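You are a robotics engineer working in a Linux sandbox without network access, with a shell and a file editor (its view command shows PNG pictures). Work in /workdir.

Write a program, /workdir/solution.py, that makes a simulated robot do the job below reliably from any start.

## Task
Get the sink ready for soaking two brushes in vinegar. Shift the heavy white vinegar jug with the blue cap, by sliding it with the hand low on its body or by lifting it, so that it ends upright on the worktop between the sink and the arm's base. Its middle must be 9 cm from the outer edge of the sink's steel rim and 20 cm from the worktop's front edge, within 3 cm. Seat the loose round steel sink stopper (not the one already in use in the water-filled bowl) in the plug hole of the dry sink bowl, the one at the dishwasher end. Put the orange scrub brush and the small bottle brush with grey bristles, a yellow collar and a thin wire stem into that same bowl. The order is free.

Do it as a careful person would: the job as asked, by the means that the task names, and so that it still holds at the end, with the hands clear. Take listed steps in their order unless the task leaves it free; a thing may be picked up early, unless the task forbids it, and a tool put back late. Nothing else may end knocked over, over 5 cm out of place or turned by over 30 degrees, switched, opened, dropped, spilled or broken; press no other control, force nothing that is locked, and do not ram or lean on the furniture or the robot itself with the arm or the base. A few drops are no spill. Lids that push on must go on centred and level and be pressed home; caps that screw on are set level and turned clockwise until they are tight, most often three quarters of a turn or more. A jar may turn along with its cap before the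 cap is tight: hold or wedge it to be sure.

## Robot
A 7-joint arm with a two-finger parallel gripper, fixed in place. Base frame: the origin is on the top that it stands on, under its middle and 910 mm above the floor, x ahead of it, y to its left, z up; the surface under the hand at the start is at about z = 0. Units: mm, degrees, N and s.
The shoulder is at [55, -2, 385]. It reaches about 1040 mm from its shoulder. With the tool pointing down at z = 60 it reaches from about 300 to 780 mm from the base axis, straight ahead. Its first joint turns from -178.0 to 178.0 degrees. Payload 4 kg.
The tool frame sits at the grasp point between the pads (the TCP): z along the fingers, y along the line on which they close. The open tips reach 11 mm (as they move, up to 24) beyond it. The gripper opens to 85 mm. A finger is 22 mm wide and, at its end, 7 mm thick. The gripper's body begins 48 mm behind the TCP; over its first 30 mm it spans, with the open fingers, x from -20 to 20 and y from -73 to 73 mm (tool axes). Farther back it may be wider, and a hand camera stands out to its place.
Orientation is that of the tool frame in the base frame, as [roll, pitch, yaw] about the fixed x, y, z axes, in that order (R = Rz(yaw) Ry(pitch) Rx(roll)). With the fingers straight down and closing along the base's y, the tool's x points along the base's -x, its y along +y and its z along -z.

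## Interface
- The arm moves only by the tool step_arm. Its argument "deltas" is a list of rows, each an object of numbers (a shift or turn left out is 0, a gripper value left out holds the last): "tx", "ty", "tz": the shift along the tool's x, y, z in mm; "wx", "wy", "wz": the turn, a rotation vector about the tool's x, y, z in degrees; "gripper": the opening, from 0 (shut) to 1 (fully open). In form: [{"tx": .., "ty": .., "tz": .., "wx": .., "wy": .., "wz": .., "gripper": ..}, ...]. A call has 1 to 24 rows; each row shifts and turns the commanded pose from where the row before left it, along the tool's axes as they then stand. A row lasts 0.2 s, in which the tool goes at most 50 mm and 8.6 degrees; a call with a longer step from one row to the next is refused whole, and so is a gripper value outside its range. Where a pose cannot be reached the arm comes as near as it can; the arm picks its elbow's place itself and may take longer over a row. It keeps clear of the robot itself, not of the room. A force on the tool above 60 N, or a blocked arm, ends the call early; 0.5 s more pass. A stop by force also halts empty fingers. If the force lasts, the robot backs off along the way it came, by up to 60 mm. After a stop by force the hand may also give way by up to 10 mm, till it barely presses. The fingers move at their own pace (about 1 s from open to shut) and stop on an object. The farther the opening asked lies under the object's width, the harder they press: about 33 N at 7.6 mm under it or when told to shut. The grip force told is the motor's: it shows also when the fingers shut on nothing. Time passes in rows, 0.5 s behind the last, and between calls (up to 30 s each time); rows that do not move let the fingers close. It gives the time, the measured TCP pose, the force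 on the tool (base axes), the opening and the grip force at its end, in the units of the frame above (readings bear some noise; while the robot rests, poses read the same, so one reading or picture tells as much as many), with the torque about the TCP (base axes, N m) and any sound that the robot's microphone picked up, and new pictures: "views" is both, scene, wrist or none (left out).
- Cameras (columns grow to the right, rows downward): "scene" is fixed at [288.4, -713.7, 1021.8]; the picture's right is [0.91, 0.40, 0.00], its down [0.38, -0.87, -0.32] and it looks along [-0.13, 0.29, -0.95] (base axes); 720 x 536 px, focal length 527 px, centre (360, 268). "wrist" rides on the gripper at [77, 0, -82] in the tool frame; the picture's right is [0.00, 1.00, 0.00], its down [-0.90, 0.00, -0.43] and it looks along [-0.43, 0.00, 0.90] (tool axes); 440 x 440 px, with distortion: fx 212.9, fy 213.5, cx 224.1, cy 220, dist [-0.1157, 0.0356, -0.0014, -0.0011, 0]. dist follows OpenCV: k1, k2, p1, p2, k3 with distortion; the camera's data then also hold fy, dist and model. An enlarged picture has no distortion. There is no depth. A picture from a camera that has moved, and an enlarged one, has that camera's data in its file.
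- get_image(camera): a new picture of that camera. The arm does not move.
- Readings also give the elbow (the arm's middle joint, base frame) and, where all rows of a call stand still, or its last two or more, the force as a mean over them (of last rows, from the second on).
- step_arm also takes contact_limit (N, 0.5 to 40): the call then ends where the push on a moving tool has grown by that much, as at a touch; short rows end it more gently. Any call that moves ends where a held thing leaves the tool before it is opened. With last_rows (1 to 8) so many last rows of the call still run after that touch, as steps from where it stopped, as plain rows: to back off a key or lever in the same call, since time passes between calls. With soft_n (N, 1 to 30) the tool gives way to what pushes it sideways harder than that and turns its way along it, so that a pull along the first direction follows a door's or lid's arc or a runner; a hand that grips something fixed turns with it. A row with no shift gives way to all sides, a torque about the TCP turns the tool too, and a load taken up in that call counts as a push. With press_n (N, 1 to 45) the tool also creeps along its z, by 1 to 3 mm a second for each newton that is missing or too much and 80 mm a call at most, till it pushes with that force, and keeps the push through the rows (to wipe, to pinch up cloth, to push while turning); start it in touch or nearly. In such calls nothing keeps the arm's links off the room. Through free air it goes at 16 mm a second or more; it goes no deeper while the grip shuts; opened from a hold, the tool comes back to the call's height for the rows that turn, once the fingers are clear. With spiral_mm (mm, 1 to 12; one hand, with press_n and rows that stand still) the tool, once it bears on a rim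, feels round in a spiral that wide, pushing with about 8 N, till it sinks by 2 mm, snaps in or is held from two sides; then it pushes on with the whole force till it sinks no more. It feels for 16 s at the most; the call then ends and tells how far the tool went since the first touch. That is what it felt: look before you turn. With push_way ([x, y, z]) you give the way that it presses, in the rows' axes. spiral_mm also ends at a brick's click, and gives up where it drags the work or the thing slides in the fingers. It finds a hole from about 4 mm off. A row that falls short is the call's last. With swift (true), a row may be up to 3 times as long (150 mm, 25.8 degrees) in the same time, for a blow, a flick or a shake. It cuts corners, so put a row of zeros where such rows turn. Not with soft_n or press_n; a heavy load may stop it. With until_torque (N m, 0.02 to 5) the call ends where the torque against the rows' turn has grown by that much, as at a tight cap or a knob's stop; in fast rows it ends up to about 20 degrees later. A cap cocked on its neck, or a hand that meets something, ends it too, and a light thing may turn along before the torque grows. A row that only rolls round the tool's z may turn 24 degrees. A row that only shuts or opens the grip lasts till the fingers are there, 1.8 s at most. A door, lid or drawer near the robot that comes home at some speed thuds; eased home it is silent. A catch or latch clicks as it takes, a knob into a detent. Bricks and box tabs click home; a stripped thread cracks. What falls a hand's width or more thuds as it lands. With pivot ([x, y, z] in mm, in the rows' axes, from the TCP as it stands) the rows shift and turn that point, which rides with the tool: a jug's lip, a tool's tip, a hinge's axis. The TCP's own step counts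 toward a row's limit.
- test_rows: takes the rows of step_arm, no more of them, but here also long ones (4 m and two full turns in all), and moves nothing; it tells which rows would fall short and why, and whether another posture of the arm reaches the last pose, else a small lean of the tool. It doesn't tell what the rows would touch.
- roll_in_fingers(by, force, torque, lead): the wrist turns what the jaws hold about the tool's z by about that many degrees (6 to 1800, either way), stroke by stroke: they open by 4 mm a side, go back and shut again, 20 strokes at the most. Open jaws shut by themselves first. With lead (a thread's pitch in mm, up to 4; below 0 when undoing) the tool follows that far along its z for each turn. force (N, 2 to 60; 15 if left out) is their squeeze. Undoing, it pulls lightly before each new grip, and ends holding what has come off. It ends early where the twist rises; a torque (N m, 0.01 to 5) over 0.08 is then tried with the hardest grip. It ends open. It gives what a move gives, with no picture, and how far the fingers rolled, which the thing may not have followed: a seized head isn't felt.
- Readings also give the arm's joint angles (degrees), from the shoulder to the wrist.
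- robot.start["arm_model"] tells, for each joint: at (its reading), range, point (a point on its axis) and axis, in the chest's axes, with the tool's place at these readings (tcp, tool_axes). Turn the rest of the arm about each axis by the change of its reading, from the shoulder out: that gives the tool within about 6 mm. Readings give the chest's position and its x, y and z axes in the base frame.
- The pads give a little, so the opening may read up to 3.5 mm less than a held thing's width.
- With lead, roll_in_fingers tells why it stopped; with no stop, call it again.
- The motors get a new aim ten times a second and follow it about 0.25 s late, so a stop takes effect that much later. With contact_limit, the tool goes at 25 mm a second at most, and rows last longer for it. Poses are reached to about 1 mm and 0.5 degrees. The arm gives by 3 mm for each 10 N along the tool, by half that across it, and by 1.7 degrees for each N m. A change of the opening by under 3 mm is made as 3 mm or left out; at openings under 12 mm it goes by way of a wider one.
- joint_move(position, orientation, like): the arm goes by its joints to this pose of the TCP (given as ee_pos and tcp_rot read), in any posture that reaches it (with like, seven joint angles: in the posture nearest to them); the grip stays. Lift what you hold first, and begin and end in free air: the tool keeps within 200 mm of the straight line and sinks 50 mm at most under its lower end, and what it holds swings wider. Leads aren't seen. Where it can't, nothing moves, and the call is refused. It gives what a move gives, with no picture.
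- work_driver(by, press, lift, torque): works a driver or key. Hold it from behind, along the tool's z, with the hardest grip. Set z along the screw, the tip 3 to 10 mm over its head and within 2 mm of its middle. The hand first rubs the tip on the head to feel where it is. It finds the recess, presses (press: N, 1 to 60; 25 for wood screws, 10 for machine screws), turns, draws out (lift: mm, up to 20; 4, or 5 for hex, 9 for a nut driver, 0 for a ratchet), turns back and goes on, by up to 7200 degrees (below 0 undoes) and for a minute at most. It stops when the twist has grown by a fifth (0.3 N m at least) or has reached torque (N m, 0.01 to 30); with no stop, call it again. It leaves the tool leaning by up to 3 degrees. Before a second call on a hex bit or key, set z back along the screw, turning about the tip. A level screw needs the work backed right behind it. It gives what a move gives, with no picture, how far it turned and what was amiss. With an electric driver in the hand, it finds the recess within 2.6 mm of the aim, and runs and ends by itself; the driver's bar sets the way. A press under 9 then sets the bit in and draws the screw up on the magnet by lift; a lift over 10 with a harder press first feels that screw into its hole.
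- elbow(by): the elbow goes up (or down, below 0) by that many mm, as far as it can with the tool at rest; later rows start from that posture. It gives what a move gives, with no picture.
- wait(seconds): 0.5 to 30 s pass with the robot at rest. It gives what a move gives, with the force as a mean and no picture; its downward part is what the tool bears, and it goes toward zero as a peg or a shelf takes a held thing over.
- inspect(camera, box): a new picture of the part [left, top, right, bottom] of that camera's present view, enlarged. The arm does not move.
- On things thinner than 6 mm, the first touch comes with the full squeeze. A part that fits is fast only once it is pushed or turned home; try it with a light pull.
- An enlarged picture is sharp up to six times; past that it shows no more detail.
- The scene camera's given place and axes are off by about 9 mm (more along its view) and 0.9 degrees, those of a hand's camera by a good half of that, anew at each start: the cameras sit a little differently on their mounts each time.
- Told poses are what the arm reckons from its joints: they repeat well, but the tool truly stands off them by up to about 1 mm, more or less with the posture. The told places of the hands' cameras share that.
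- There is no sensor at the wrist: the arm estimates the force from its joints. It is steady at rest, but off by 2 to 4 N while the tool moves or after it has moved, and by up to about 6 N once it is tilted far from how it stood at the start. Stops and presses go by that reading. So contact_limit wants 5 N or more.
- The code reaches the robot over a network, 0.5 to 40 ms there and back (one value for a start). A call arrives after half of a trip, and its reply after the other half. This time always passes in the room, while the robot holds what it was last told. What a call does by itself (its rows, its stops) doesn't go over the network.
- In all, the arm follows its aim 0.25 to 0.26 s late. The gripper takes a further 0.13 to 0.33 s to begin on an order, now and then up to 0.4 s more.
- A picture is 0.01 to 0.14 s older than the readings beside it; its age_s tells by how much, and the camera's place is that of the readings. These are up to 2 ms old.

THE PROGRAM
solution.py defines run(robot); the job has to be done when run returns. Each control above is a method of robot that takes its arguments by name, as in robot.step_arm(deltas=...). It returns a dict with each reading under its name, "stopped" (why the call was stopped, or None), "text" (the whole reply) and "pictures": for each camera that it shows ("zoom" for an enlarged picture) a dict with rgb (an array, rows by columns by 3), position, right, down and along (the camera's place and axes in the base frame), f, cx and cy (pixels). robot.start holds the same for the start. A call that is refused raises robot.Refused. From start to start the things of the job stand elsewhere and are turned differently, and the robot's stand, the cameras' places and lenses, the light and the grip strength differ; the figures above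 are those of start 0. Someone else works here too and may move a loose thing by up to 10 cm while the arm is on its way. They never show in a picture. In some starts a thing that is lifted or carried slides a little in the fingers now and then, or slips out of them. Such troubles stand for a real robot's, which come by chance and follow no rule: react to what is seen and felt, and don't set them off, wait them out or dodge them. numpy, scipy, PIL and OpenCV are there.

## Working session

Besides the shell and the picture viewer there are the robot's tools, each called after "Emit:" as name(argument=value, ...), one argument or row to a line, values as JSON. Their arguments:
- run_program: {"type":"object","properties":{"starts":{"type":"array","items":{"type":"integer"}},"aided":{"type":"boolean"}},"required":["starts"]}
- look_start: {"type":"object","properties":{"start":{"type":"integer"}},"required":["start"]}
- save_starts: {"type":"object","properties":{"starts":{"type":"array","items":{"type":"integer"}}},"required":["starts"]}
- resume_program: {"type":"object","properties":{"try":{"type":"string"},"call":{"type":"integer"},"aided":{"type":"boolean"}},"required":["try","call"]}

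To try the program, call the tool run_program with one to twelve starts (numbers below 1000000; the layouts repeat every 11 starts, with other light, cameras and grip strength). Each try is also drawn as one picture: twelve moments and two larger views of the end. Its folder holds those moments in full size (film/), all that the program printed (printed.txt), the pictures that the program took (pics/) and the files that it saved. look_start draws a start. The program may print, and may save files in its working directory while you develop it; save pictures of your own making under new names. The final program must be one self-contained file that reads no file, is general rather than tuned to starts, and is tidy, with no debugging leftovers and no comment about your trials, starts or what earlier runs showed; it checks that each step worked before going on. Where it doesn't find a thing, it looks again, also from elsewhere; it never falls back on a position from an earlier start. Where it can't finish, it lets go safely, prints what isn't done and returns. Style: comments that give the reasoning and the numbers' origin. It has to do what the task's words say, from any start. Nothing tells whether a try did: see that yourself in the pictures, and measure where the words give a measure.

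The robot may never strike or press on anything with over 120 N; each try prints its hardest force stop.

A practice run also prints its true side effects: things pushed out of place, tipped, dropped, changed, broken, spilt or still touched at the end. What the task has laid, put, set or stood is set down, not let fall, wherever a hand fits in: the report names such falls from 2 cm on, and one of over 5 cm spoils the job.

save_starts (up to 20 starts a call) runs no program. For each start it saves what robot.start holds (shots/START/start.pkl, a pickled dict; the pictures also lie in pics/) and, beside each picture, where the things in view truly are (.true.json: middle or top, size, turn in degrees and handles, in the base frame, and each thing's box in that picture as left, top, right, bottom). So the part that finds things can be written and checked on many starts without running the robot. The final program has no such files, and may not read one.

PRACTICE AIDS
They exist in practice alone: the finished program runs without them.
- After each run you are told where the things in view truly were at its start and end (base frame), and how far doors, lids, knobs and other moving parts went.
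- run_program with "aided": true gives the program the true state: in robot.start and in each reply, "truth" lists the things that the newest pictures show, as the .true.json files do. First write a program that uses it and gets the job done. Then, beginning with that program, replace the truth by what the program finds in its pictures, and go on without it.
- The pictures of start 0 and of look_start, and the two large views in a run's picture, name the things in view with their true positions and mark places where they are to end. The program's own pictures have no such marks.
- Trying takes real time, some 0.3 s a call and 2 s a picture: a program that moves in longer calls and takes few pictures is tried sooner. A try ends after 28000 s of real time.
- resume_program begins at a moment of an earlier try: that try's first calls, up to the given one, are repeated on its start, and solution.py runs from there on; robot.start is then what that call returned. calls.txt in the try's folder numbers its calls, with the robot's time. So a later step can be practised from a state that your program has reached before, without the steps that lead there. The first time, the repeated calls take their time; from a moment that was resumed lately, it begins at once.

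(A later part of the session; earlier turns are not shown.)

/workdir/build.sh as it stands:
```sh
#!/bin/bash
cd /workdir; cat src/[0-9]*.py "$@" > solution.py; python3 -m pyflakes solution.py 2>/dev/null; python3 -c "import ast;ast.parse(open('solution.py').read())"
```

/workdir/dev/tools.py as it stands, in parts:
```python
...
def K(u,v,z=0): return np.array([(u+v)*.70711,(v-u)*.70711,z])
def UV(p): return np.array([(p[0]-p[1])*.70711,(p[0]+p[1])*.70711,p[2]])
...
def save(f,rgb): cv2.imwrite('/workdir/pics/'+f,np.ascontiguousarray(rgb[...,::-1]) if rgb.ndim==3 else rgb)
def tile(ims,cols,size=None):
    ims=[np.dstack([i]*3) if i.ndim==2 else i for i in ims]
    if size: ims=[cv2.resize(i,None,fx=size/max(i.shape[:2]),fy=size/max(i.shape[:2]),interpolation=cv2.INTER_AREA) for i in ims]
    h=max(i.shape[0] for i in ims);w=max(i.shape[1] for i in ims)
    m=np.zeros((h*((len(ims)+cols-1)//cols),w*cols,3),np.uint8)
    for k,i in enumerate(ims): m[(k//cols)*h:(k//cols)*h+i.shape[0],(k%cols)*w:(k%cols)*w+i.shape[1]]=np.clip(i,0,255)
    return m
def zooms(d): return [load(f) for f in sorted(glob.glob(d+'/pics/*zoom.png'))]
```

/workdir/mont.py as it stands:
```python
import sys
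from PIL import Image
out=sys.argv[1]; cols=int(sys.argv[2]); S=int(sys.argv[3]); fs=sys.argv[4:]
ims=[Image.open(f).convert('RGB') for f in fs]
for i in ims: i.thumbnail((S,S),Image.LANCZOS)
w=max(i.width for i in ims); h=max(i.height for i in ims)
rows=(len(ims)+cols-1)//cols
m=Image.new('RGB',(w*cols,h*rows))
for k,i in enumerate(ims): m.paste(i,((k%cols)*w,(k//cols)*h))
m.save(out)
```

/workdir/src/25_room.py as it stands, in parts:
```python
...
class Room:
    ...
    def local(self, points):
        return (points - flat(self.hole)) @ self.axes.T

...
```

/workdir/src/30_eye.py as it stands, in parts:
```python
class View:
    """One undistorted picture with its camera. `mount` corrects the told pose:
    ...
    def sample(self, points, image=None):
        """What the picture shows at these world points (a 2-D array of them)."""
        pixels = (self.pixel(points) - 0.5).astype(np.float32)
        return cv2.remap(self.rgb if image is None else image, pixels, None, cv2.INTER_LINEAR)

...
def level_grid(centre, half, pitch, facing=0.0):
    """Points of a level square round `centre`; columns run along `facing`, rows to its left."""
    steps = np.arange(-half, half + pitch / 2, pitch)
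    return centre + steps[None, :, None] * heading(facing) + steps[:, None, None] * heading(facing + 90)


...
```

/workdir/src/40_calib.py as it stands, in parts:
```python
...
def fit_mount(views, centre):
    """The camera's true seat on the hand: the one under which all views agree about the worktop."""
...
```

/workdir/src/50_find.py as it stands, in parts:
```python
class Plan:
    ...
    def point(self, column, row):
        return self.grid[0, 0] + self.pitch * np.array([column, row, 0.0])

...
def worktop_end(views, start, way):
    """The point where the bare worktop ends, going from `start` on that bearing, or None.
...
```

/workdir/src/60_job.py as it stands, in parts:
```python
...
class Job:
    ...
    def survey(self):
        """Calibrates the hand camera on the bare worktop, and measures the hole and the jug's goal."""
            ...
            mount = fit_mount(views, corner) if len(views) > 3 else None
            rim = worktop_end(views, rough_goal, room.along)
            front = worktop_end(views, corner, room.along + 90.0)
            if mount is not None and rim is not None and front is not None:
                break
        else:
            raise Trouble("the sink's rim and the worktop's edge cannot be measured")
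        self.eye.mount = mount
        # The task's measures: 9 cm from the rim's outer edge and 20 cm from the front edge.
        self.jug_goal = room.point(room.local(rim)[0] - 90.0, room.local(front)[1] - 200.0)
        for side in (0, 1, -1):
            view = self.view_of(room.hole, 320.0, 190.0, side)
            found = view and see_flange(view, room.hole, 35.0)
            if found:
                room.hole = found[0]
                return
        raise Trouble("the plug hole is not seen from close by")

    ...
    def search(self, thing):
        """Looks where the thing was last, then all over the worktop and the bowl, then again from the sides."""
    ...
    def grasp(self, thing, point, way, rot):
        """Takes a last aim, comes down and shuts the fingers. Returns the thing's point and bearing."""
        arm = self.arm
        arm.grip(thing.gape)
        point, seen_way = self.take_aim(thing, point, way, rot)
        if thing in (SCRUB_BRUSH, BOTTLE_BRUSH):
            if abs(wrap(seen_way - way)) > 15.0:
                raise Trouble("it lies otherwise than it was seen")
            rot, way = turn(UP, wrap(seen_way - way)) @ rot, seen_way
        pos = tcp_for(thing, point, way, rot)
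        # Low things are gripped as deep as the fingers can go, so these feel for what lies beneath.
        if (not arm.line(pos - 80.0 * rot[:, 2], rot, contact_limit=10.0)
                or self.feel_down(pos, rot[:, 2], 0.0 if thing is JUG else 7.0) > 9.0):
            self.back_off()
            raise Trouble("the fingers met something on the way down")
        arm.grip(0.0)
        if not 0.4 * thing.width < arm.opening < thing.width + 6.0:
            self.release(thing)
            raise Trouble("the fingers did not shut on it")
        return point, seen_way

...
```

```bash
cd /workdir; for d in $(ls -d runs/*/ | tail -2); do echo $d; cat ${d}trace.txt | sed 's/ cpu[0-9]$//'; done
```

```text
runs/016_start1/
find_sink() -> Room [ 755.9 -175.3 -159. ] -44.8 
search(vinegar jug) -> ([332.5 -81.1 317. ], 128.0) 
survey() -> None goal [461.5 -70.6   0. ] hole [ 753.9 -165.7 -159. ] mount [-0.3 -0.6 -0.4  0.5  1.6  1.6] cpu18
search(sink stopper) -> ([ 513.5 -261.1   14. ], 0.0) 
plan(sink stopper) -> (hand(-57,18,-0), [ 745.9 -164.  -136.8], hand(-57,18,-0)) 
take_aim(sink stopper) -> ([ 513.7 -262.1   14. ], 0.0) 
feel_down([ 505.7 -260.4   39.2]) -> -4.5 F[-0.7  0.3  4.7] w27.7 el[ 299. -195.  618.]
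  shut w0.0 at [ 507.7 -261.1   33.5]
search(sink stopper) -> ([ 506.4 -198.4   14. ], 0.0) 
plan(sink stopper) -> (hand(-21,18,-0), [ 745.9 -164.  -136.8], hand(-57,18,-0)) 
take_aim(sink stopper) -> ([ 507.4 -199.4   14. ], 0.0) 
feel_down([ 499.9 -202.7   39.2]) -> 0.8 F[-0.7 -0.1  1.4] w28.1 el[ 290. -202.  622.]
  shut w16.7 at [ 499.7 -203.    40.5]
feel_down([ 745.9 -164.  -136.8]) -> 1.2 F[-0.6  0.5  2.8] w16.7 el[444. -84. 386.]
search(scrub brush) -> ([ 477.1 -398.5   10. ], 134.6) 
plan(scrub brush) -> (hand(135,10,6), [ 690.2  -56.  -130.3], hand(-45,10,-0)) 
take_aim(scrub brush) -> ([ 479.8 -395.8   26.7], 134.4) 
feel_down([ 483.2 -393.9   45.3]) -> 1.3 F[0.6 2.5 2.3] w36.5 el[ 349. -200.  540.]
  shut w22.8 at [ 483.9 -393.7   48.9]
feel_down([ 690.2  -56.  -130.3]) -> 1.9 F[1.3 0.6 1.8] w22.4 el[454. -33. 431.]
search(scrub brush) -> ([ 699.1  -57.4 -149. ], -47.3) 
search(bottle brush) -> ([ 405.1 -352.1   12. ], -52.0) 
plan(bottle brush) -> (hand(-52,14,-6), [ 739.8  -95.8 -131.5], hand(-45,14,-0)) 
take_aim(bottle brush) -> ([ 405.7 -352.6   12. ], -52.6) 
feel_down([ 412.  -351.8   27.4]) -> 0.5 F[-0.8 -0.3  2.4] w17.1 el[ 249. -240.  619.]
  shut w6.8 at [ 412.8 -352.1   28.1]
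feel_down([ 739.8  -95.8 -131.5]) -> -1.3 F[0.6 1.1 2.7] w6.8 el[452. -54. 393.]
search(bottle brush) -> ([ 728.6  -96.1 -147. ], -50.1) 
search(vinegar jug) -> ([330.6 -77.7 317. ], 128.0) 
take_aim(vinegar jug) -> ([330.2 -76.3 317. ], 128.0) 
feel_down([330.2 -76.3 314.2]) -> 0.1 F[0.4 0.6 2.5] w70.3 el[ 92.  21. 802.]
  shut w45.2 at [330.8 -76.5 314.4]
feel_down([472.1 -72.2 314.4]) -> 0.7 F[0.4 2.1 3. ] w45.2 el[205.  -3. 770.]
search(vinegar jug) -> ([474.2 -71.  317. ], 128.0) 
runs/016_start3/
find_sink() -> Room [ 745.6 -161.3 -159. ] -44.8 
  POSTURE [-73.4  -9.7   0.  101.7  -2.2  78.2  13. ] got [-98.1 -10.3 -19.3 101.7  -6.5  78.2  18.8]
search(vinegar jug) -> ([ 338.7 -123.2  317. ], 24.0) 
survey() -> None goal [462.2 -69.6   0. ] hole [ 752.8 -164.  -159. ] mount [  0.3  -0.   -0.5   2.9   4.1 -12. ] cpu17
search(sink stopper) -> ([ 524.2 -325.1   14. ], 0.0) 
plan(sink stopper) -> (hand(-77,18,-0), [ 744.8 -162.3 -136.8], hand(-57,18,-0)) 
take_aim(sink stopper) -> ([ 524.8 -326.7   14. ], 0.0) 
feel_down([ 517.8 -322.4   39.2]) -> -1.3 F[1.8 0.1 1.6] w27.9 el[ 313. -189.  609.]
  shut w16.3 at [ 518.2 -323.1   38.6]
feel_down([ 744.8 -162.3 -136.8]) -> -1.1 F[-0.8  0.7  1.3] w16.3 el[444. -84. 385.]
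search(scrub brush) -> ([ 477.7 -396.5   10. ], 134.1) 
plan(scrub brush) -> (hand(134,10,6), [ 689.1  -54.3 -130.3], hand(-45,10,-0)) 
take_aim(scrub brush) -> ([ 478.9 -396.1   25.6], 134.5) 
feel_down([ 482.2 -394.2   44.2]) -> 2.5 F[ 1.7 -1.6  0.8] w35.9 el[ 347. -202.  542.]
  shut w22.8 at [ 483.5 -394.1   47.1]
feel_down([ 689.1  -54.3 -130.3]) -> 0.7 F[ 0.5 -1.3 -0.4] w22.8 el[454. -33. 431.]
search(scrub brush) -> ([ 699.9  -53.9 -149. ], -46.4) 
search(bottle brush) -> ([ 405.4 -350.4   12. ], -51.4) 
plan(bottle brush) -> (hand(-51,14,-6), [ 758.7  -94.  -131.5], hand(-45,14,-0)) 
take_aim(bottle brush) -> ([ 406.2 -349.9   12. ], -52.3) 
feel_down([ 412.5 -349.    27.4]) -> -0.7 F[0.6 1.1 2.6] w16.7 el[ 254. -237.  618.]
  shut w6.8 at [ 412.7 -349.2   26.7]
feel_down([ 758.7  -94.  -131.5]) -> -3.7 F[0.6 0.  0.2] w6.8 el[453. -49. 372.]
search(bottle brush) -> ([ 749.5 -150.4 -147. ], -33.2) 
search(vinegar jug) -> ([ 336.8 -125.9  317. ], 28.0) 
take_aim(vinegar jug) -> ([ 337.4 -126.5  317. ], 28.0) 
feel_down([ 337.4 -126.5  314.2]) -> 0.2 F[ 0.6  0.4 -1.6] w70.9 el[109.   1. 798.]
  shut w46.0 at [ 337.4 -127.   314.9]
feel_down([459.8 -80.8 314.9]) -> 0.0 F[-0.8 -1.8 -0.3] w46.0 el[192. -11. 774.]
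search(vinegar jug) -> ([457.5 -80.  317. ], 28.0) 
```

```bash
cd /workdir/dev; cat > t15.py <<'EOF'
from tools import *
ims=[]
for d in ('/workdir/runs/016_start3','/workdir/runs/016_start1'):
    P=zooms(d); V=[View(p) for p in P[4:10]]; C=K(480,-25); m=fit_mount(V,C)
    grid=level_grid(K(480,130),60.,.5,45)
    ims+= [v.sample(grid) for v in V[:4]]
    print(UV(worktop_end(V,C,45)),[UV(v.pos).round() for v in V])
    ims+=[cv2.resize(P[k]['rgb'],(241,241),interpolation=cv2.INTER_AREA) for k in (-5,-1)]
save('m1.png',tile(ims,6))
EOF
python3 t15.py
```

```text
[480. 131.   0.] [array([479., -15., 493.]), array([488., -58., 500.]), array([496.,  33., 510.]), array([648., -19., 462.]), array([ 455., -163.,  593.]), array([465., 128., 493.])]
[480. 130.   0.] [array([486., -27., 478.]), array([498., -68., 487.]), array([503.,  13., 497.]), array([650., -36., 450.]), array([ 458., -170.,  581.]), array([477., 112., 479.])]
```

View /workdir/pics/m1.png

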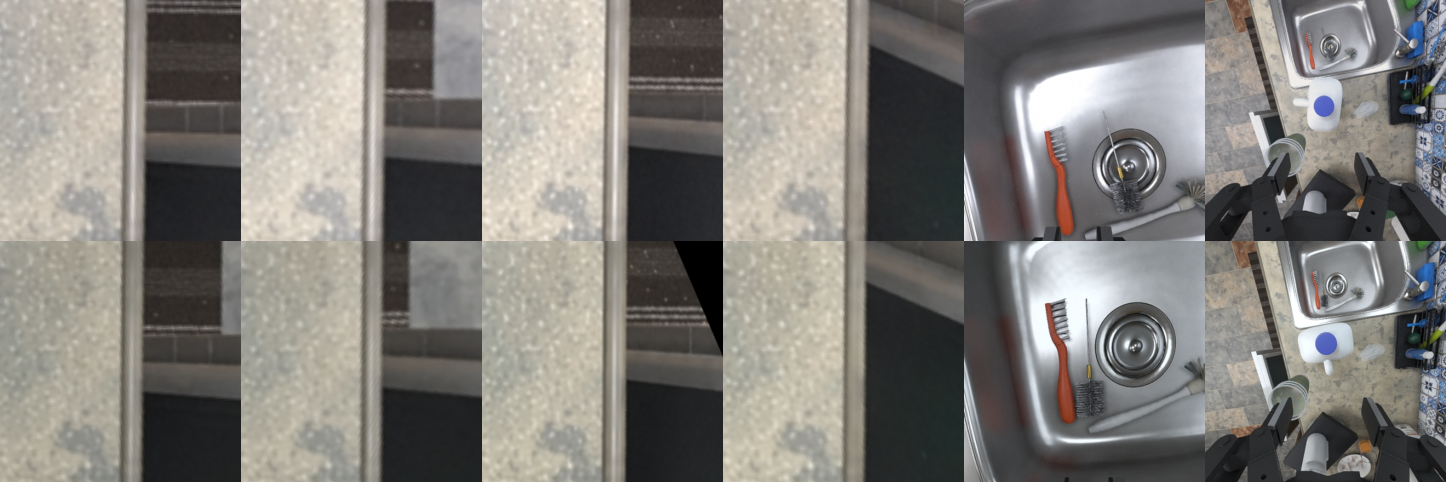

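```bash
cd /workdir; python3 - <<'EOF'
s=open('src/60_job.py').read()
s=s.replace('''        # The task's measures: 9 cm from the rim's outer edge and 20 cm from the front edge.
        self.jug_goal = room.point(room.local(rim)[0] - 90.0, room.local(front)[1] - 200.0)
''','''        # The task's measures: 9 cm from the rim's outer edge and 20 cm from the front edge.
        # That edge has a rounded nose, 10 mm wide, which shows no speckle.
        self.jug_goal = room.point(room.local(rim)[0] - 90.0, room.local(front)[1] + 10.0 - 200.0)
''')
s=s.replace("if not 0.4 * thing.width < arm.opening < thing.width + 6.0:","if not max(2.0, thing.width - 8.0) < arm.opening < thing.width + 4.0:")
open('src/60_job.py','w').write(s)
EOF
./build.sh dev/dbg.py
cat > dev/rep.py <<'EOF'
import sys,glob,os,re
n=int(sys.argv[1]) if len(sys.argv)>1 else 1
last=sorted(glob.glob('/workdir/runs/*/'))[-1].split('/')[-2][:3]
for d in sorted(glob.glob(f'/workdir/runs/{last}_*/')):
    L=open(d+'trace.txt').read().splitlines()
    out=[l for l in L if l.startswith('survey') or '!!' in l or 'STOP' in l or 'SOUND' in l or 'put_back' in l]
    fd=[re.search(r'-> (\S+)',l).group(1) for l in L if l.startswith('feel_down') and '->' in l]
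    w=[l.split()[1] for l in L if 'shut' in l]
    print(d.split('/')[-2],'searches',sum(l.startswith('search') for l in L),'short',' '.join(fd),' '.join(w))
    for l in out: print('   ',l[:170].replace('survey() -> None ',''))
EOF
```

```text
(no output)
```

Emit:
run_program(
  starts=[0,2,4,5,6,7],
)

```text
start 0: the program ran to its end; ended at 281 s after 138 calls; force stops 0; side effects: none; picture: runs/017_start0/film.png
truly, at the start (base frame, mm): cleaning vinegar jug middle [137.0, -312.0, 157.0], turned -123.0 degrees; sink-side worktop top [293.0, -364.0, 0.0], turned 135.0 degrees; sink stopper middle [139.0, -603.0, 14.0], turned 135.0 degrees; right plug hole top [416.0, -650.0, -176.0], turned 135.0 degrees; bottle brush middle [45.0, -542.0, 15.0], turned 126.0 degrees; right sink bowl top [411.0, -672.0, -159.0], turned 135.0 degrees; scrub brush middle [25.0, -584.0, 27.0], turned 135.0 degrees; spray bottle trigger middle [-278.0, -236.0, 225.0], turned to -0.0 degrees (shut 0.0, open 20.0); spray bottle middle [-304.0, -262.0, 135.0], turned -135.0 degrees; rinse aid cap middle [-36.0, -573.0, 121.0], turned 135.0 degrees; vinegar jug cap middle [152.0, -296.0, 309.0], turned -123.0 degrees; rinse aid bottle middle [-36.0, -573.0, 72.0], turned 135.0 degrees; used tumbler middle [-212.0, -71.0, 46.0], turned 135.0 degrees; crumpled plastic wrap middle [101.0, -476.0, 19.0]; golf ball middle [8.0, -617.0, 39.0], turned 135.0 degrees; sink caddy middle [-5.0, -610.0, 48.0], turned 135.0 degrees
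truly, at the end (base frame, mm): cleaning vinegar jug middle [271.0, -375.0, 157.0], turned -123.0 degrees; sink stopper middle [415.0, -650.0, -162.0], turned 155.0 degrees; right plug hole top [416.0, -650.0, -176.0], turned 135.0 degrees; bottle brush middle [454.0, -603.0, -146.0], turned 135.0 degrees; right sink bowl top [411.0, -672.0, -159.0], turned 135.0 degrees; scrub brush middle [482.0, -566.0, -150.0], turned -46.0 degrees; vinegar jug cap middle [286.0, -359.0, 309.0], turned -123.0 degrees; big plastic cup middle [280.0, -175.0, 142.0], turned 180.0 degrees; big plastic cup middle [280.0, -175.0, 122.0], turned 112.0 degrees; big plastic cup middle [280.0, -175.0, 103.0], turned 135.0 degrees
truly, parts that move: spray bottle trigger turns from 0 (shut) to 20 (open) degrees: -0 at the start, -0 to -0 on the way, -0 at the end; pull-down spray head slides from 0 (shut) to 60 (open) mm: -0 at the start, -0 to -0 on the way, -0 at the end; tap spout turns from 0 (shut) to -75 (open) degrees: 0 at the start, 0 to 0 on the way, 0 at the end; soap dispenser pump slides from 0 (shut) to 14 (open) mm: -0 at the start, -0 to -0 on the way, -0 at the end
All is in place.

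start 2: the program ran to its end; ended at 275 s after 131 calls; force stops 0; side effects: none; picture: runs/017_start2/film.png
truly, at the start (base frame, mm): cleaning vinegar jug middle [168.0, -270.0, 157.0], turned 136.0 degrees; sink-side worktop top [293.0, -364.0, 0.0], turned 135.0 degrees; sink stopper middle [201.0, -530.0, 14.0], turned -153.0 degrees; right plug hole top [416.0, -650.0, -176.0], turned 135.0 degrees; bottle brush middle [45.0, -542.0, 15.0], turned 126.0 degrees; right sink bowl top [411.0, -672.0, -159.0], turned 135.0 degrees; scrub brush middle [25.0, -584.0, 27.0], turned 135.0 degrees; big plastic cup middle [280.0, -175.0, 142.0], turned 180.0 degrees; big plastic cup middle [280.0, -175.0, 122.0], turned 112.0 degrees; big plastic cup middle [280.0, -175.0, 103.0], turned 135.0 degrees; vinegar jug cap middle [180.0, -288.0, 309.0], turned 136.0 degrees
truly, at the end (base frame, mm): cleaning vinegar jug middle [280.0, -362.0, 157.0], turned 137.0 degrees; sink stopper middle [416.0, -649.0, -162.0], turned -157.0 degrees; right plug hole top [416.0, -650.0, -176.0], turned 135.0 degrees; bottle brush middle [461.0, -593.0, -146.0], turned 135.0 degrees; right sink bowl top [411.0, -672.0, -159.0], turned 135.0 degrees; scrub brush middle [533.0, -612.0, -149.0], turned -45.0 degrees; vinegar jug cap middle [293.0, -379.0, 309.0], turned 137.0 degrees; big plastic cup middle [280.0, -175.0, 142.0], turned 180.0 degrees; big plastic cup middle [280.0, -175.0, 122.0], turned 112.0 degrees; big plastic cup middle [280.0, -175.0, 103.0], turned 135.0 degrees
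truly, parts that move: pull-down spray head slides from 0 (shut) to 60 (open) mm: -0 at the start, -0 to -0 on the way, -0 at the end; soap dispenser pump slides from 0 (shut) to 14 (open) mm: -0 at the start, -0 to -0 on the way, -0 at the end; tap heat collar turns from 0 (shut) to 60 (open) degrees: 0 at the start, 0 to 0 on the way, 0 at the end; tap lever turns from 0 (shut) to 40 (open) degrees: 0 at the start, 0 to 0 on the way, 0 at the end; right sink cupboard door turns from 0 (shut) to 100 (open) degrees: 0 at the start, 0 to 0 on the way, 0 at the end; tap spout turns from 0 (shut) to -75 (open) degrees: 0 at the start, 0 to 0 on the way, 0 at the end
All is in place.

start 4: the program ran to its end; ended at 270 s after 130 calls; force stops 0; side effects: none; picture: runs/017_start4/film.png
truly, at the start (base frame, mm): cleaning vinegar jug middle [135.0, -292.0, 157.0], turned 130.0 degrees; sink-side worktop top [293.0, -364.0, 0.0], turned 135.0 degrees; sink stopper middle [194.0, -522.0, 14.0], turned 37.0 degrees; right plug hole top [416.0, -650.0, -176.0], turned 135.0 degrees; bottle brush middle [45.0, -542.0, 15.0], turned 126.0 degrees; right sink bowl top [411.0, -672.0, -159.0], turned 135.0 degrees; scrub brush middle [25.0, -584.0, 27.0], turned 135.0 degrees; vinegar jug cap middle [145.0, -311.0, 309.0], turned 130.0 degrees; big plastic cup middle [280.0, -175.0, 142.0], turned 180.0 degrees; big plastic cup middle [280.0, -175.0, 122.0], turned 112.0 degrees; pull-down spray head middle [401.0, -726.0, 198.0], slid to -0.0 (shut 0.0, open 60.0); big plastic cup middle [280.0, -175.0, 103.0], turned 135.0 degrees; crumpled plastic wrap middle [101.0, -476.0, 19.0]
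truly, at the end (base frame, mm): cleaning vinegar jug middle [281.0, -361.0, 157.0], turned 131.0 degrees; sink stopper middle [416.0, -650.0, -162.0], turned 3.0 degrees; right plug hole top [416.0, -650.0, -176.0], turned 135.0 degrees; bottle brush middle [438.0, -645.0, -149.0], turned 127.0 degrees; right sink bowl top [411.0, -672.0, -159.0], turned 135.0 degrees; scrub brush middle [485.0, -566.0, -150.0], turned -47.0 degrees; vinegar jug cap middle [292.0, -380.0, 309.0], turned 131.0 degrees; big plastic cup middle [280.0, -175.0, 142.0], turned 180.0 degrees; big plastic cup middle [280.0, -175.0, 122.0], turned 112.0 degrees; big plastic cup middle [280.0, -175.0, 103.0], turned 135.0 degrees
truly, parts that move: pull-down spray head slides from 0 (shut) to 60 (open) mm: -0 at the start, -0 to -0 on the way, -0 at the end; soap dispenser pump slides from 0 (shut) to 14 (open) mm: -0 at the start, -0 to -0 on the way, -0 at the end; tap spout turns from 0 (shut) to -75 (open) degrees: 0 at the start, 0 to 0 on the way, 0 at the end; spray bottle trigger turns from 0 (shut) to 20 (open) degrees: -0 at the start, -0 to -0 on the way, -0 at the end
All is in place.

start 5: the program ran to its end; ended at 266 s after 132 calls; force stops 0; side effects: none; picture: runs/017_start5/film.png
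truly, at the start (base frame, mm): cleaning vinegar jug middle [146.0, -312.0, 157.0], turned 24.0 degrees; sink-side worktop top [293.0, -364.0, 0.0], turned 135.0 degrees; sink stopper middle [174.0, -543.0, 14.0], turned -38.0 degrees; right plug hole top [416.0, -650.0, -176.0], turned 135.0 degrees; bottle brush middle [45.0, -542.0, 15.0], turned 126.0 degrees; right sink bowl top [411.0, -672.0, -159.0], turned 135.0 degrees; scrub brush middle [25.0, -584.0, 27.0], turned 135.0 degrees; vinegar jug cap middle [125.0, -317.0, 309.0], turned 24.0 degrees; crumpled plastic wrap middle [101.0, -476.0, 19.0]; big plastic cup middle [280.0, -175.0, 142.0], turned 180.0 degrees; big plastic cup middle [280.0, -175.0, 122.0], turned 112.0 degrees; big plastic cup middle [280.0, -175.0, 103.0], turned 135.0 degrees; rinse aid cap middle [-36.0, -573.0, 121.0], turned 135.0 degrees; pull-down spray head middle [401.0, -726.0, 198.0], slid to -0.0 (shut 0.0, open 60.0); dish brush middle [11.0, -680.0, 123.0], turned -45.0 degrees; rinse aid bottle middle [-36.0, -573.0, 72.0], turned 135.0 degrees
truly, at the end (base frame, mm): cleaning vinegar jug middle [300.0, -367.0, 157.0], turned 24.0 degrees; sink stopper middle [417.0, -651.0, -162.0], turned -53.0 degrees; right plug hole top [416.0, -650.0, -176.0], turned 135.0 degrees; bottle brush middle [446.0, -622.0, -147.0], turned 137.0 degrees; right sink bowl top [411.0, -672.0, -159.0], turned 135.0 degrees; scrub brush middle [533.0, -615.0, -149.0], turned -47.0 degrees; vinegar jug cap middle [278.0, -372.0, 309.0], turned 24.0 degrees; big plastic cup middle [280.0, -175.0, 142.0], turned 180.0 degrees; big plastic cup middle [280.0, -175.0, 122.0], turned 112.0 degrees; big plastic cup middle [280.0, -175.0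, 103.0], turned 135.0 degrees
truly, parts that move: pull-down spray head slides from 0 (shut) to 60 (open) mm: -0 at the start, -0 to -0 on the way, -0 at the end; soap dispenser pump slides from 0 (shut) to 14 (open) mm: -0 at the start, -0 to -0 on the way, -0 at the end; tap heat collar turns from 0 (shut) to 60 (open) degrees: 0 at the start, 0 to 0 on the way, 0 at the end; tap lever turns from 0 (shut) to 40 (open) degrees: 0 at the start, 0 to 0 on the way, 0 at the end; tap spout turns from 0 (shut) to -75 (open) degrees: 0 at the start, 0 to 0 on the way, 0 at the end; spray bottle trigger turns from 0 (shut) to 20 (open) degrees: -0 at the start, -0 to -0 on the way, -0 at the end
All is in place.

start 6: the program ran to its end; ended at 308 s after 155 calls; force stops 0; side effects: none; picture: runs/017_start6/film.png
truly, at the start (base frame, mm): cleaning vinegar jug middle [148.0, -310.0, 157.0], turned -44.0 degrees; sink-side worktop top [293.0, -364.0, 0.0], turned 135.0 degrees; sink stopper middle [187.0, -531.0, 14.0], turned 81.0 degrees; right plug hole top [416.0, -650.0, -176.0], turned 135.0 degrees; bottle brush middle [45.0, -542.0, 15.0], turned 126.0 degrees; right sink bowl top [411.0, -672.0, -159.0], turned 135.0 degrees; scrub brush middle [25.0, -584.0, 27.0], turned 135.0 degrees; rinse aid cap middle [-36.0, -573.0, 121.0], turned 135.0 degrees; spray bottle trigger middle [-278.0, -236.0, 225.0], turned to -0.0 degrees (shut 0.0, open 20.0); rinse aid bottle middle [-36.0, -573.0, 72.0], turned 135.0 degrees; vinegar jug cap middle [135.0, -292.0, 309.0], turned -44.0 degrees; spray bottle middle [-304.0, -262.0, 135.0], turned -135.0 degrees; dish brush middle [11.0, -680.0, 123.0], turned -45.0 degrees; golf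 ball middle [8.0, -617.0, 39.0], turned 135.0 degrees; sink caddy middle [-5.0, -610.0, 48.0], turned 135.0 degrees; caddy drip tray middle [-4.0, -608.0, 2.0], turned 135.0 degrees
truly, at the end (base frame, mm): cleaning vinegar jug middle [291.0, -395.0, 157.0], turned -42.0 degrees; sink stopper middle [416.0, -650.0, -162.0], turned 79.0 degrees; right plug hole top [416.0, -650.0, -176.0], turned 135.0 degrees; bottle brush middle [454.0, -589.0, -146.0], turned 120.0 degrees; right sink bowl top [411.0, -672.0, -159.0], turned 135.0 degrees; scrub brush middle [534.0, -615.0, -149.0], turned -47.0 degrees; vinegar jug cap middle [278.0, -378.0, 309.0], turned -42.0 degrees; big plastic cup middle [280.0, -175.0, 142.0], turned 180.0 degrees; big plastic cup middle [280.0, -175.0, 122.0], turned 112.0 degrees; big plastic cup middle [280.0, -175.0, 103.0], turned 135.0 degrees
truly, parts that move: spray bottle trigger turns from 0 (shut) to 20 (open) degrees: -0 at the start, -0 to -0 on the way, -0 at the end; pull-down spray head slides from 0 (shut) to 60 (open) mm: -0 at the start, -0 to -0 on the way, -0 at the end; soap dispenser pump slides from 0 (shut) to 14 (open) mm: -0 at the start, -0 to -0 on the way, -0 at the end; tap heat collar turns from 0 (shut) to 60 (open) degrees: 0 at the start, 0 to 0 on the way, 0 at the end; tap lever turns from 0 (shut) to 40 (open) degrees: 0 at the start, 0 to 0 on the way, 0 at the end; right sink cupboard door turns from 0 (shut) to 100 (open) degrees: 0 at the start, 0 to 0 on the way, 0 at the end; tap spout turns from 0 (shut) to -75 (open) degrees: 0 at the start, 0 to 0 on the way, 0 at the end
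The vinegar jug: it is no longer where it was seen.
The vinegar jug: it is no longer where it was seen.
The vinegar jug: it is no longer where it was seen.
The vinegar jug: it is no longer where it was seen.
The vinegar jug: it is no longer where it was seen.
Not in place: vinegar jug.

start 7: the program ran to its end; ended at 347 s after 171 calls; force stops 0; side effects: none; picture: runs/017_start7/film.png
truly, at the start (base frame, mm): cleaning vinegar jug middle [131.0, -311.0, 157.0], turned 138.0 degrees; sink-side worktop top [293.0, -364.0, 0.0], turned 135.0 degrees; sink stopper middle [139.0, -603.0, 14.0], turned 135.0 degrees; right plug hole top [416.0, -650.0, -176.0], turned 135.0 degrees; bottle brush middle [45.0, -542.0, 15.0], turned 126.0 degrees; right sink bowl top [411.0, -672.0, -159.0], turned 135.0 degrees; scrub brush middle [25.0, -584.0, 27.0], turned 135.0 degrees; spray bottle trigger middle [-278.0, -236.0, 225.0], turned to -0.0 degrees (shut 0.0, open 20.0); spray bottle middle [-304.0, -262.0, 135.0], turned -135.0 degrees; vinegar jug cap middle [144.0, -328.0, 309.0], turned 138.0 degrees; rinse aid cap middle [-36.0, -573.0, 121.0], turned 135.0 degrees; rinse aid bottle middle [-36.0, -573.0, 72.0], turned 135.0 degrees; used tumbler middle [-212.0, -71.0, 46.0], turned 135.0 degrees; crumpled plastic wrap middle [101.0, -476.0, 19.0]; golf ball middle [8.0, -617.0, 39.0], turned 135.0 degrees; sink caddy middle [-5.0, -610.0, 48.0], turned 135.0 degrees
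truly, at the end (base frame, mm): cleaning vinegar jug middle [131.0, -311.0, 157.0], turned 138.0 degrees; sink-side worktop top [293.0, -364.0, 0.0], turned 135.0 degrees; sink stopper middle [417.0, -651.0, -162.0], turned 154.0 degrees; right plug hole top [416.0, -650.0, -176.0], turned 135.0 degrees; bottle brush middle [452.0, -591.0, -146.0], turned 119.0 degrees; right sink bowl top [411.0, -672.0, -159.0], turned 135.0 degrees; scrub brush middle [532.0, -617.0, -149.0], turned -48.0 degrees; vinegar jug cap middle [144.0, -328.0, 309.0], turned 138.0 degrees; big plastic cup middle [280.0, -175.0, 142.0], turned 180.0 degrees; big plastic cup middle [280.0, -175.0, 122.0], turned 112.0 degrees; big plastic cup middle [280.0, -175.0, 103.0], turned 135.0 degrees
truly, parts that move: spray bottle trigger turns from 0 (shut) to 20 (open) degrees: -0 at the start, -0 to -0 on the way, -0 at the end; pull-down spray head slides from 0 (shut) to 60 (open) mm: -0 at the start, -0 to -0 on the way, -0 at the end; tap spout turns from 0 (shut) to -75 (open) degrees: 0 at the start, 0 to 0 on the way, 0 at the end; soap dispenser pump slides from 0 (shut) to 14 (open) mm: -0 at the start, -0 to -0 on the way, -0 at the end; tap heat collar turns from 0 (shut) to 60 (open) degrees: 0 at the start, 0 to 0 on the way, 0 at the end
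The vinegar jug: it is no longer where it was seen.
The vinegar jug: it is no longer where it was seen.
The vinegar jug: it is no longer where it was seen.
The vinegar jug: it is no longer where it was seen.
The vinegar jug: it is no longer where it was seen.
The vinegar jug: it is no longer where it was seen.
Not in place: vinegar jug.
```

```bash
cd /workdir; python3 dev/rep.py
```

```text
017_start0 searches 8 short -0.0 0.2 2.0 1.5 0.1 -3.2 -0.6 -0.2 w16.4 w23.2 w6.9 w46.1
    goal [460.6 -61.8   0. ] hole [ 753.9 -167.  -159. ] mount [ 0.3 -0.5  0.4  0.4 -5.6 10. ] cpu16
017_start2 searches 8 short -0.3 -0.3 -6.9 -1.3 -0.2 -3.1 -0.5 0.3 w16.8 w25.7 w6.7 w45.1
    goal [461.5 -59.4   0. ] hole [ 751.3 -164.4 -159. ] mount [ 0.5 -0.4 -0.2 -1.2  1.9  5.6] cpu15
017_start4 searches 8 short -0.1 0.2 1.4 1.5 0.2 -2.6 -0.9 0.0 w16.6 w22.7 w6.7 w45.4
    goal [462.1 -59.7   0. ] hole [ 753.2 -165.  -159. ] mount [ 0.1  0.1 -0.6 -2.2 -1.2  4.4] cpu17
017_start5 searches 8 short 0.1 0.3 -7.3 -0.1 0.2 -2.8 -0.3 0.3 w16.5 w25.3 w6.8 w45.5
    goal [462.  -59.2   0. ] hole [ 752.9 -165.8 -159. ] mount [ 0.7 -0.1  0.2  3.1  2.8 -8. ] cpu16
017_start6 searches 13 short -0.5 -0.1 1.2 3.5 -0.4 -2.4 -0.1 0.4 w16.5 w23.2 w6.7 w45.5
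    goal [460.4 -61.2   0. ] hole [ 753.4 -165.5 -159. ] mount [-0.2 -0.3  0.5  1.7  1.6 -1.2] cpu15
    take_aim(vinegar jug) !! it is no longer where it was seen 
    take_aim(vinegar jug) !! it is no longer where it was seen 
    take_aim(vinegar jug) !! it is no longer where it was seen 
    take_aim(vinegar jug) !! it is no longer where it was seen 
    take_aim(vinegar jug) !! it is no longer where it was seen 
017_start7 searches 13 short 0.6 0.8 -1.5 2.7 0.8 -1.1 w16.3 w23.2 w6.9
    goal [462.7 -60.4   0. ] hole [ 754. -167. -159.] mount [ 0.4 -0.7 -0.5 -4.8  7.1 -3.7] cpu16
    take_aim(vinegar jug) !! it is no longer where it was seen 
    take_aim(vinegar jug) !! it is no longer where it was seen 
    take_aim(vinegar jug) !! it is no longer where it was seen 
    take_aim(vinegar jug) !! it is no longer where it was seen 
    take_aim(vinegar jug) !! it is no longer where it was seen 
    take_aim(vinegar jug) !! it is no longer where it was seen 
```

```bash
cd /workdir; grep -i -A3 "search(vinegar" runs/017_start6/trace.txt | sed -n '6,14p' | cut -c1-150; grep "vinegar" runs/017_start7/trace.txt | head -3 | cut -c1-150; python3 mont.py pics/m1.png 4 330 $(ls runs/017_start6/pics/*zoom.png | tail -16 | sed -n '1,3p;16p') $(ls runs/017_start7/pics/*zoom.png | tail -4)
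```

```text
search(vinegar jug) -> ([ 302.  -111.7  317. ], -48.0)  cpu0
take_aim(vinegar jug) -> ([ 301.2 -111.9  317. ], 68.0)  cpu0
feel_down([ 301.2 -111.9  314.2]) -> -0.1 F[-0.6 -0.2 -0.4] w69.9 el[ 80.  19. 803.] cpu0
  shut w45.5 at [ 301.2 -112.1  314.3]
--
search(vinegar jug) -> ([462.3 -71.5 317. ], -36.0)  cpu0
take_aim(vinegar jug) !! it is no longer where it was seen 
search(vinegar jug) -> ([462.5 -71.7 317. ], -36.0)  cpu0
take_aim(vinegar jug) !! it is no longer where it was seen 
search(vinegar jug) -> ([ 333.9 -141.4  317. ], 132.0)  cpu0
search(vinegar jug) -> ([ 333.1 -132.2  317. ], 132.0)  cpu0
take_aim(vinegar jug) !! it is no longer where it was seen 
```

View /workdir/pics/m1.png

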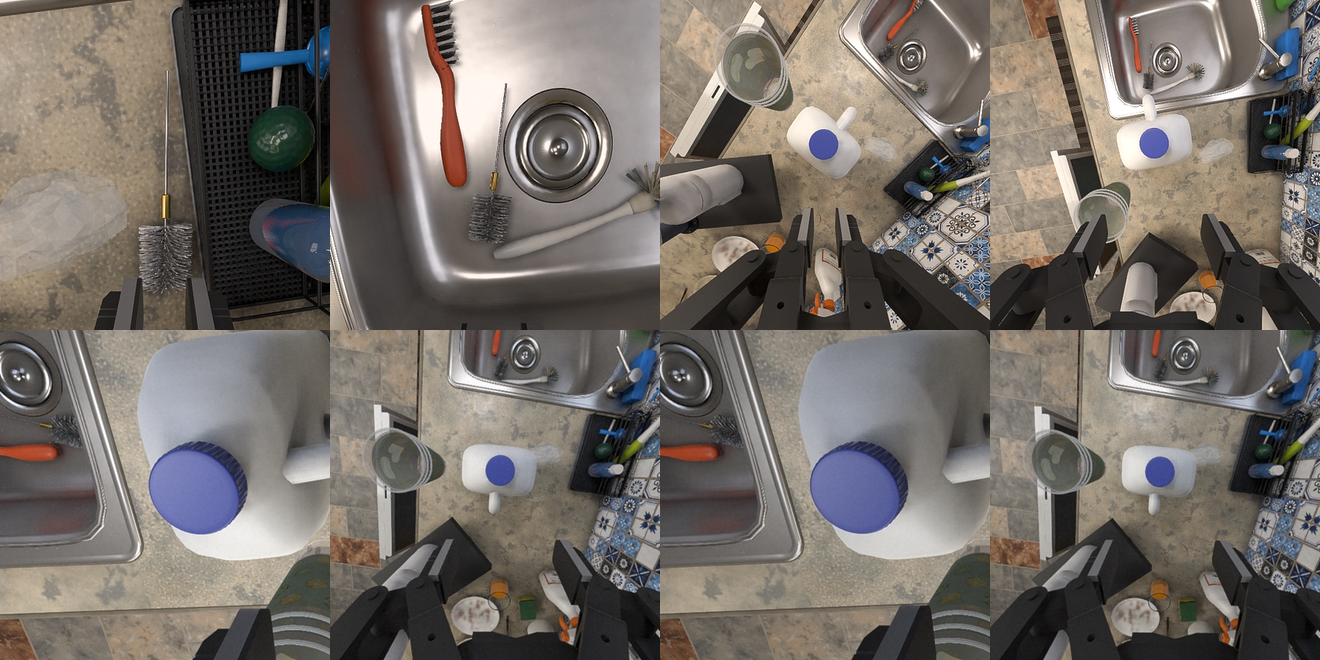

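```bash
cd /workdir; cat build.sh; wc -l src/*; cat src/10_geometry.py src/20_arm.py
```

```text
#!/bin/bash
cd /workdir; cat src/[0-9]*.py "$@" > solution.py; python3 -m pyflakes solution.py 2>/dev/null; python3 -c "import ast;ast.parse(open('solution.py').read())"
   56 src/10_geometry.py
  138 src/20_arm.py
  137 src/25_room.py
   76 src/30_eye.py
   64 src/40_calib.py
  227 src/50_find.py
  384 src/60_job.py
 1082 total
import itertools
from typing import Callable, NamedTuple

import cv2
import numpy as np
from scipy import ndimage
from scipy.optimize import least_squares
from scipy.spatial.transform import Rotation

UP = np.array([0.0, 0.0, 1.0])


class Trouble(Exception):
    """A step cannot be finished; the message says why."""


def unit(vector):
    return np.asarray(vector, float) / np.linalg.norm(vector)


def flat(point):
    return np.array([point[0], point[1], 0.0])


def heading(degrees):
    return np.array([np.cos(np.radians(degrees)), np.sin(np.radians(degrees)), 0.0])


def bearing(vector):
    return np.degrees(np.arctan2(vector[1], vector[0]))


def wrap(degrees):
    return (degrees + 180.0) % 360.0 - 180.0


def turn(axis, degrees):
    return cv2.Rodrigues(np.asarray(axis, float) * np.radians(degrees))[0]


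def turn_between(a, b):
    """Rotation vector (degrees, in a's axes) that takes orientation a to b."""
    return Rotation.from_matrix(a.T @ b).as_rotvec(degrees=True)


def hand(facing, lean=0.0, tip=0.0):
    """Tool orientation with the camera's side facing that bearing.

    tip swings the fingertips from straight down toward the tool's -y;
    lean then swings them toward the camera's side.
    """
    x = heading(facing)
    upright = np.column_stack([x, np.cross(-UP, x), -UP])
    return upright @ turn([1, 0, 0], tip) @ turn([0, 1, 0], lean)


class Chain:
    """The arm's kinematics, built from the model that the robot tells."""

    def __init__(self, start):
        model, chest = start["arm_model"], np.array(start["chest position"])
        self.at = np.array(model["at"])
        self.points = np.array(model["point"]) + chest
        self.axes = np.array([unit(axis) for axis in model["axis"]])
        self.tcp = np.array(model["tcp"]) + chest
        self.tool = np.array(model["tool_axes"]).T
        # Shoulder to wrist, with the elbow still bent by some 25 degrees.
        self.stretch = 0.975 * np.linalg.norm(np.diff(self.points[[1, 3, 5]], axis=0), axis=1).sum()
        self.hand_length = np.linalg.norm(self.tcp - self.points[5])
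        # 3 degrees inside the stops, so that small corrections stay possible.
        self.low, self.high = (np.array(model["range"]) + [3.0, -3.0]).T

    def forward(self, joints):
        """TCP position, tool orientation, and a point on each joint's axis and its direction."""
        rot, shift, points, axes = np.eye(3), np.zeros(3), [], []
        for point, axis, angle in zip(self.points, self.axes, joints - self.at):
            points.append(rot @ point + shift)
            axes.append(rot @ axis)
            step = turn(axis, angle)
            shift, rot = shift + rot @ (point - step @ point), rot @ step
        return rot @ self.tcp + shift, rot @ self.tool, np.array(points), np.array(axes)

    def reaches(self, pos, rot):
        shoulder = flat(self.points[0]) + self.points[1, 2] * UP
        return np.linalg.norm(pos - self.hand_length * rot[:, 2] - shoulder) < self.stretch

    def posture(self, pos, rot, swing=0.0):
        """Elbow-up joint angles for a pose, or None; swing, the third joint's angle, leans the elbow aside."""
        if not self.reaches(pos, rot):
            return None
        way = bearing(pos - self.hand_length * rot[:, 2] - self.points[0])
        joints, free = np.array([way, 35, swing, 80, 0, 55, wrap(bearing(rot[:, 0]) - way)]), np.arange(7) != 2
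        for _ in range(30):  # damped Newton steps; a radian of the tool's turn counts as 200 mm
            now, turned, points, axes = self.forward(joints)
            miss = np.r_[pos - now, 200.0 * cv2.Rodrigues(rot @ turned.T)[0].ravel()]
            if np.linalg.norm(miss) < 0.5:
                return joints if joints[5] > 5.0 else None  # a straight wrist would spin round
            effect = np.c_[np.cross(axes, now - points), 200.0 * axes][free]
            step = np.degrees(np.linalg.solve(effect @ effect.T + 25.0 * np.eye(6), effect @ miss))
            joints[free] += step * min(1.0, 25.0 / np.abs(step).max())
            joints = np.clip(joints, self.low, self.high)
        return None

    def nearby(self, pos, joints):
        """The least change of joints that has the fingers pointing down at pos, or None."""
        def miss(trial):
            now, turned = self.forward(trial)[:2]
            return np.r_[now - pos, 200.0 * (turned[:, 2] + UP), 0.01 * (trial - joints)]
        fit = least_squares(miss, np.clip(joints, self.low + 0.1, self.high - 0.1),
                            bounds=(self.low, self.high), ftol=1e-3, max_nfev=40)
        return fit.x if np.linalg.norm(fit.fun[:6]) < 1.5 else None


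class Arm:
    """Moves in absolute terms, and keeps the newest readings."""

    def __init__(self, robot):
        self.robot = robot
        self.chain = Chain(robot.start)
        self._note(robot.start)

    def _note(self, reply):
        self.pos = np.array(reply["ee_pos"], float)
        self.rot = Rotation.from_euler("xyz", reply["tcp_rot"], degrees=True).as_matrix()
        self.joints = np.array(reply["joint angles"], float)
        self.force = np.array(reply["ft_force"], float)
        self.opening = float(reply["grip_width"])
        self.stopped = reply["stopped"]
        self.dropped = "left the tool" in (self.stopped or "")

    def line(self, pos, rot=None, step=25.0, **options):
        """Straight move in rows of `step` mm. True unless something stopped it."""
        twist = turn_between(self.rot, self.rot if rot is None else rot)
        count = int(max(np.linalg.norm(pos - self.pos) / step, np.linalg.norm(twist) / 6.0)) + 1
        shift, axes, rows = (pos - self.pos) / count, self.rot, []
        for _ in range(count):
            values = np.r_[axes.T @ shift, twist / count]
            rows.append(dict(zip(("tx", "ty", "tz", "wx", "wy", "wz"), values.tolist())))
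            axes = axes @ turn(twist, 1.0 / count)
        for first in range(0, count, 24):
            self._note(self.robot.step_arm(deltas=rows[first:first + 24], **options))
            if self.stopped:
                return False
        return True

    def by_joints(self, goal, pose=None):
        """Follows the straight line in joint space, in hops too short to stray from it."""
        start = self.joints
        count = int(np.max(np.abs(goal - start) / [30, 30, 40, 30, 60, 40, 100])) + 1
        for hop in range(1, count + 1):
            joints = start + (goal - start) * hop / count
            pos, rot = pose if pose and hop == count else self.chain.forward(joints)[:2]
            angles = Rotation.from_matrix(rot).as_euler("xyz", degrees=True)
            try:
                self._note(self.robot.joint_move(position=pos.tolist(), orientation=angles.tolist(),
                                                 like=joints.tolist()))
            except self.robot.Refused:
                self.line(pos, rot)  # over so short a hop the straight line is much the same way
            if self.stopped:
                return False
        return True

    def grip(self, opening):
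        self._note(self.robot.step_arm(deltas=[{"gripper": opening / 85.0}]))

    def rest(self):
        self._note(self.robot.wait(seconds=0.5))

    def unfold(self, hub):
        """From any start, brings the hand to `hub` in the plain elbow-up posture."""
        # Rise slantwise: that leaves wall cabinets behind before the wrist gets up to them.
        rise = max(0.0, 400.0 - self.pos[2])
        toward = flat(hub - self.pos)
        onward = 30.0 * np.sign(wrap(bearing(hub) - bearing(self.pos)))
        corner = self.pos + rise * UP + toward * min(1.0, rise / max(np.linalg.norm(toward), 1.0))
        for goal in (corner, hub):
            count = int(np.linalg.norm(goal - self.pos) / 150.0) + 1
            for pos in np.linspace(self.pos, goal, count + 1)[1:]:
                joints = self.chain.nearby(pos, self.joints)
                if joints is None or not self.by_joints(joints):
                    raise Trouble("the arm cannot leave its start")
        plain = self.chain.posture(hub, hand(bearing(hub)))
        legs = [plain]
        if self.joints[5] < 0:
            # A wrist bent over backward is straightened, rolled round and bent again. That
            # needs room, so the arm first turns farther from what cramped it at the start.
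            aside = plain + [onward, 0, 0, 0, 0, 0, 0]
            legs = [np.r_[self.joints[0] + onward, self.joints[1:]],
                    np.r_[aside[:4], self.joints[4], 0.0, self.joints[6]],
                    np.r_[aside[:5], 0.0, aside[6]], aside, plain]
        if not all(self.by_joints(leg) for leg in legs):
            raise Trouble("the arm was stopped while it unfolded")
```

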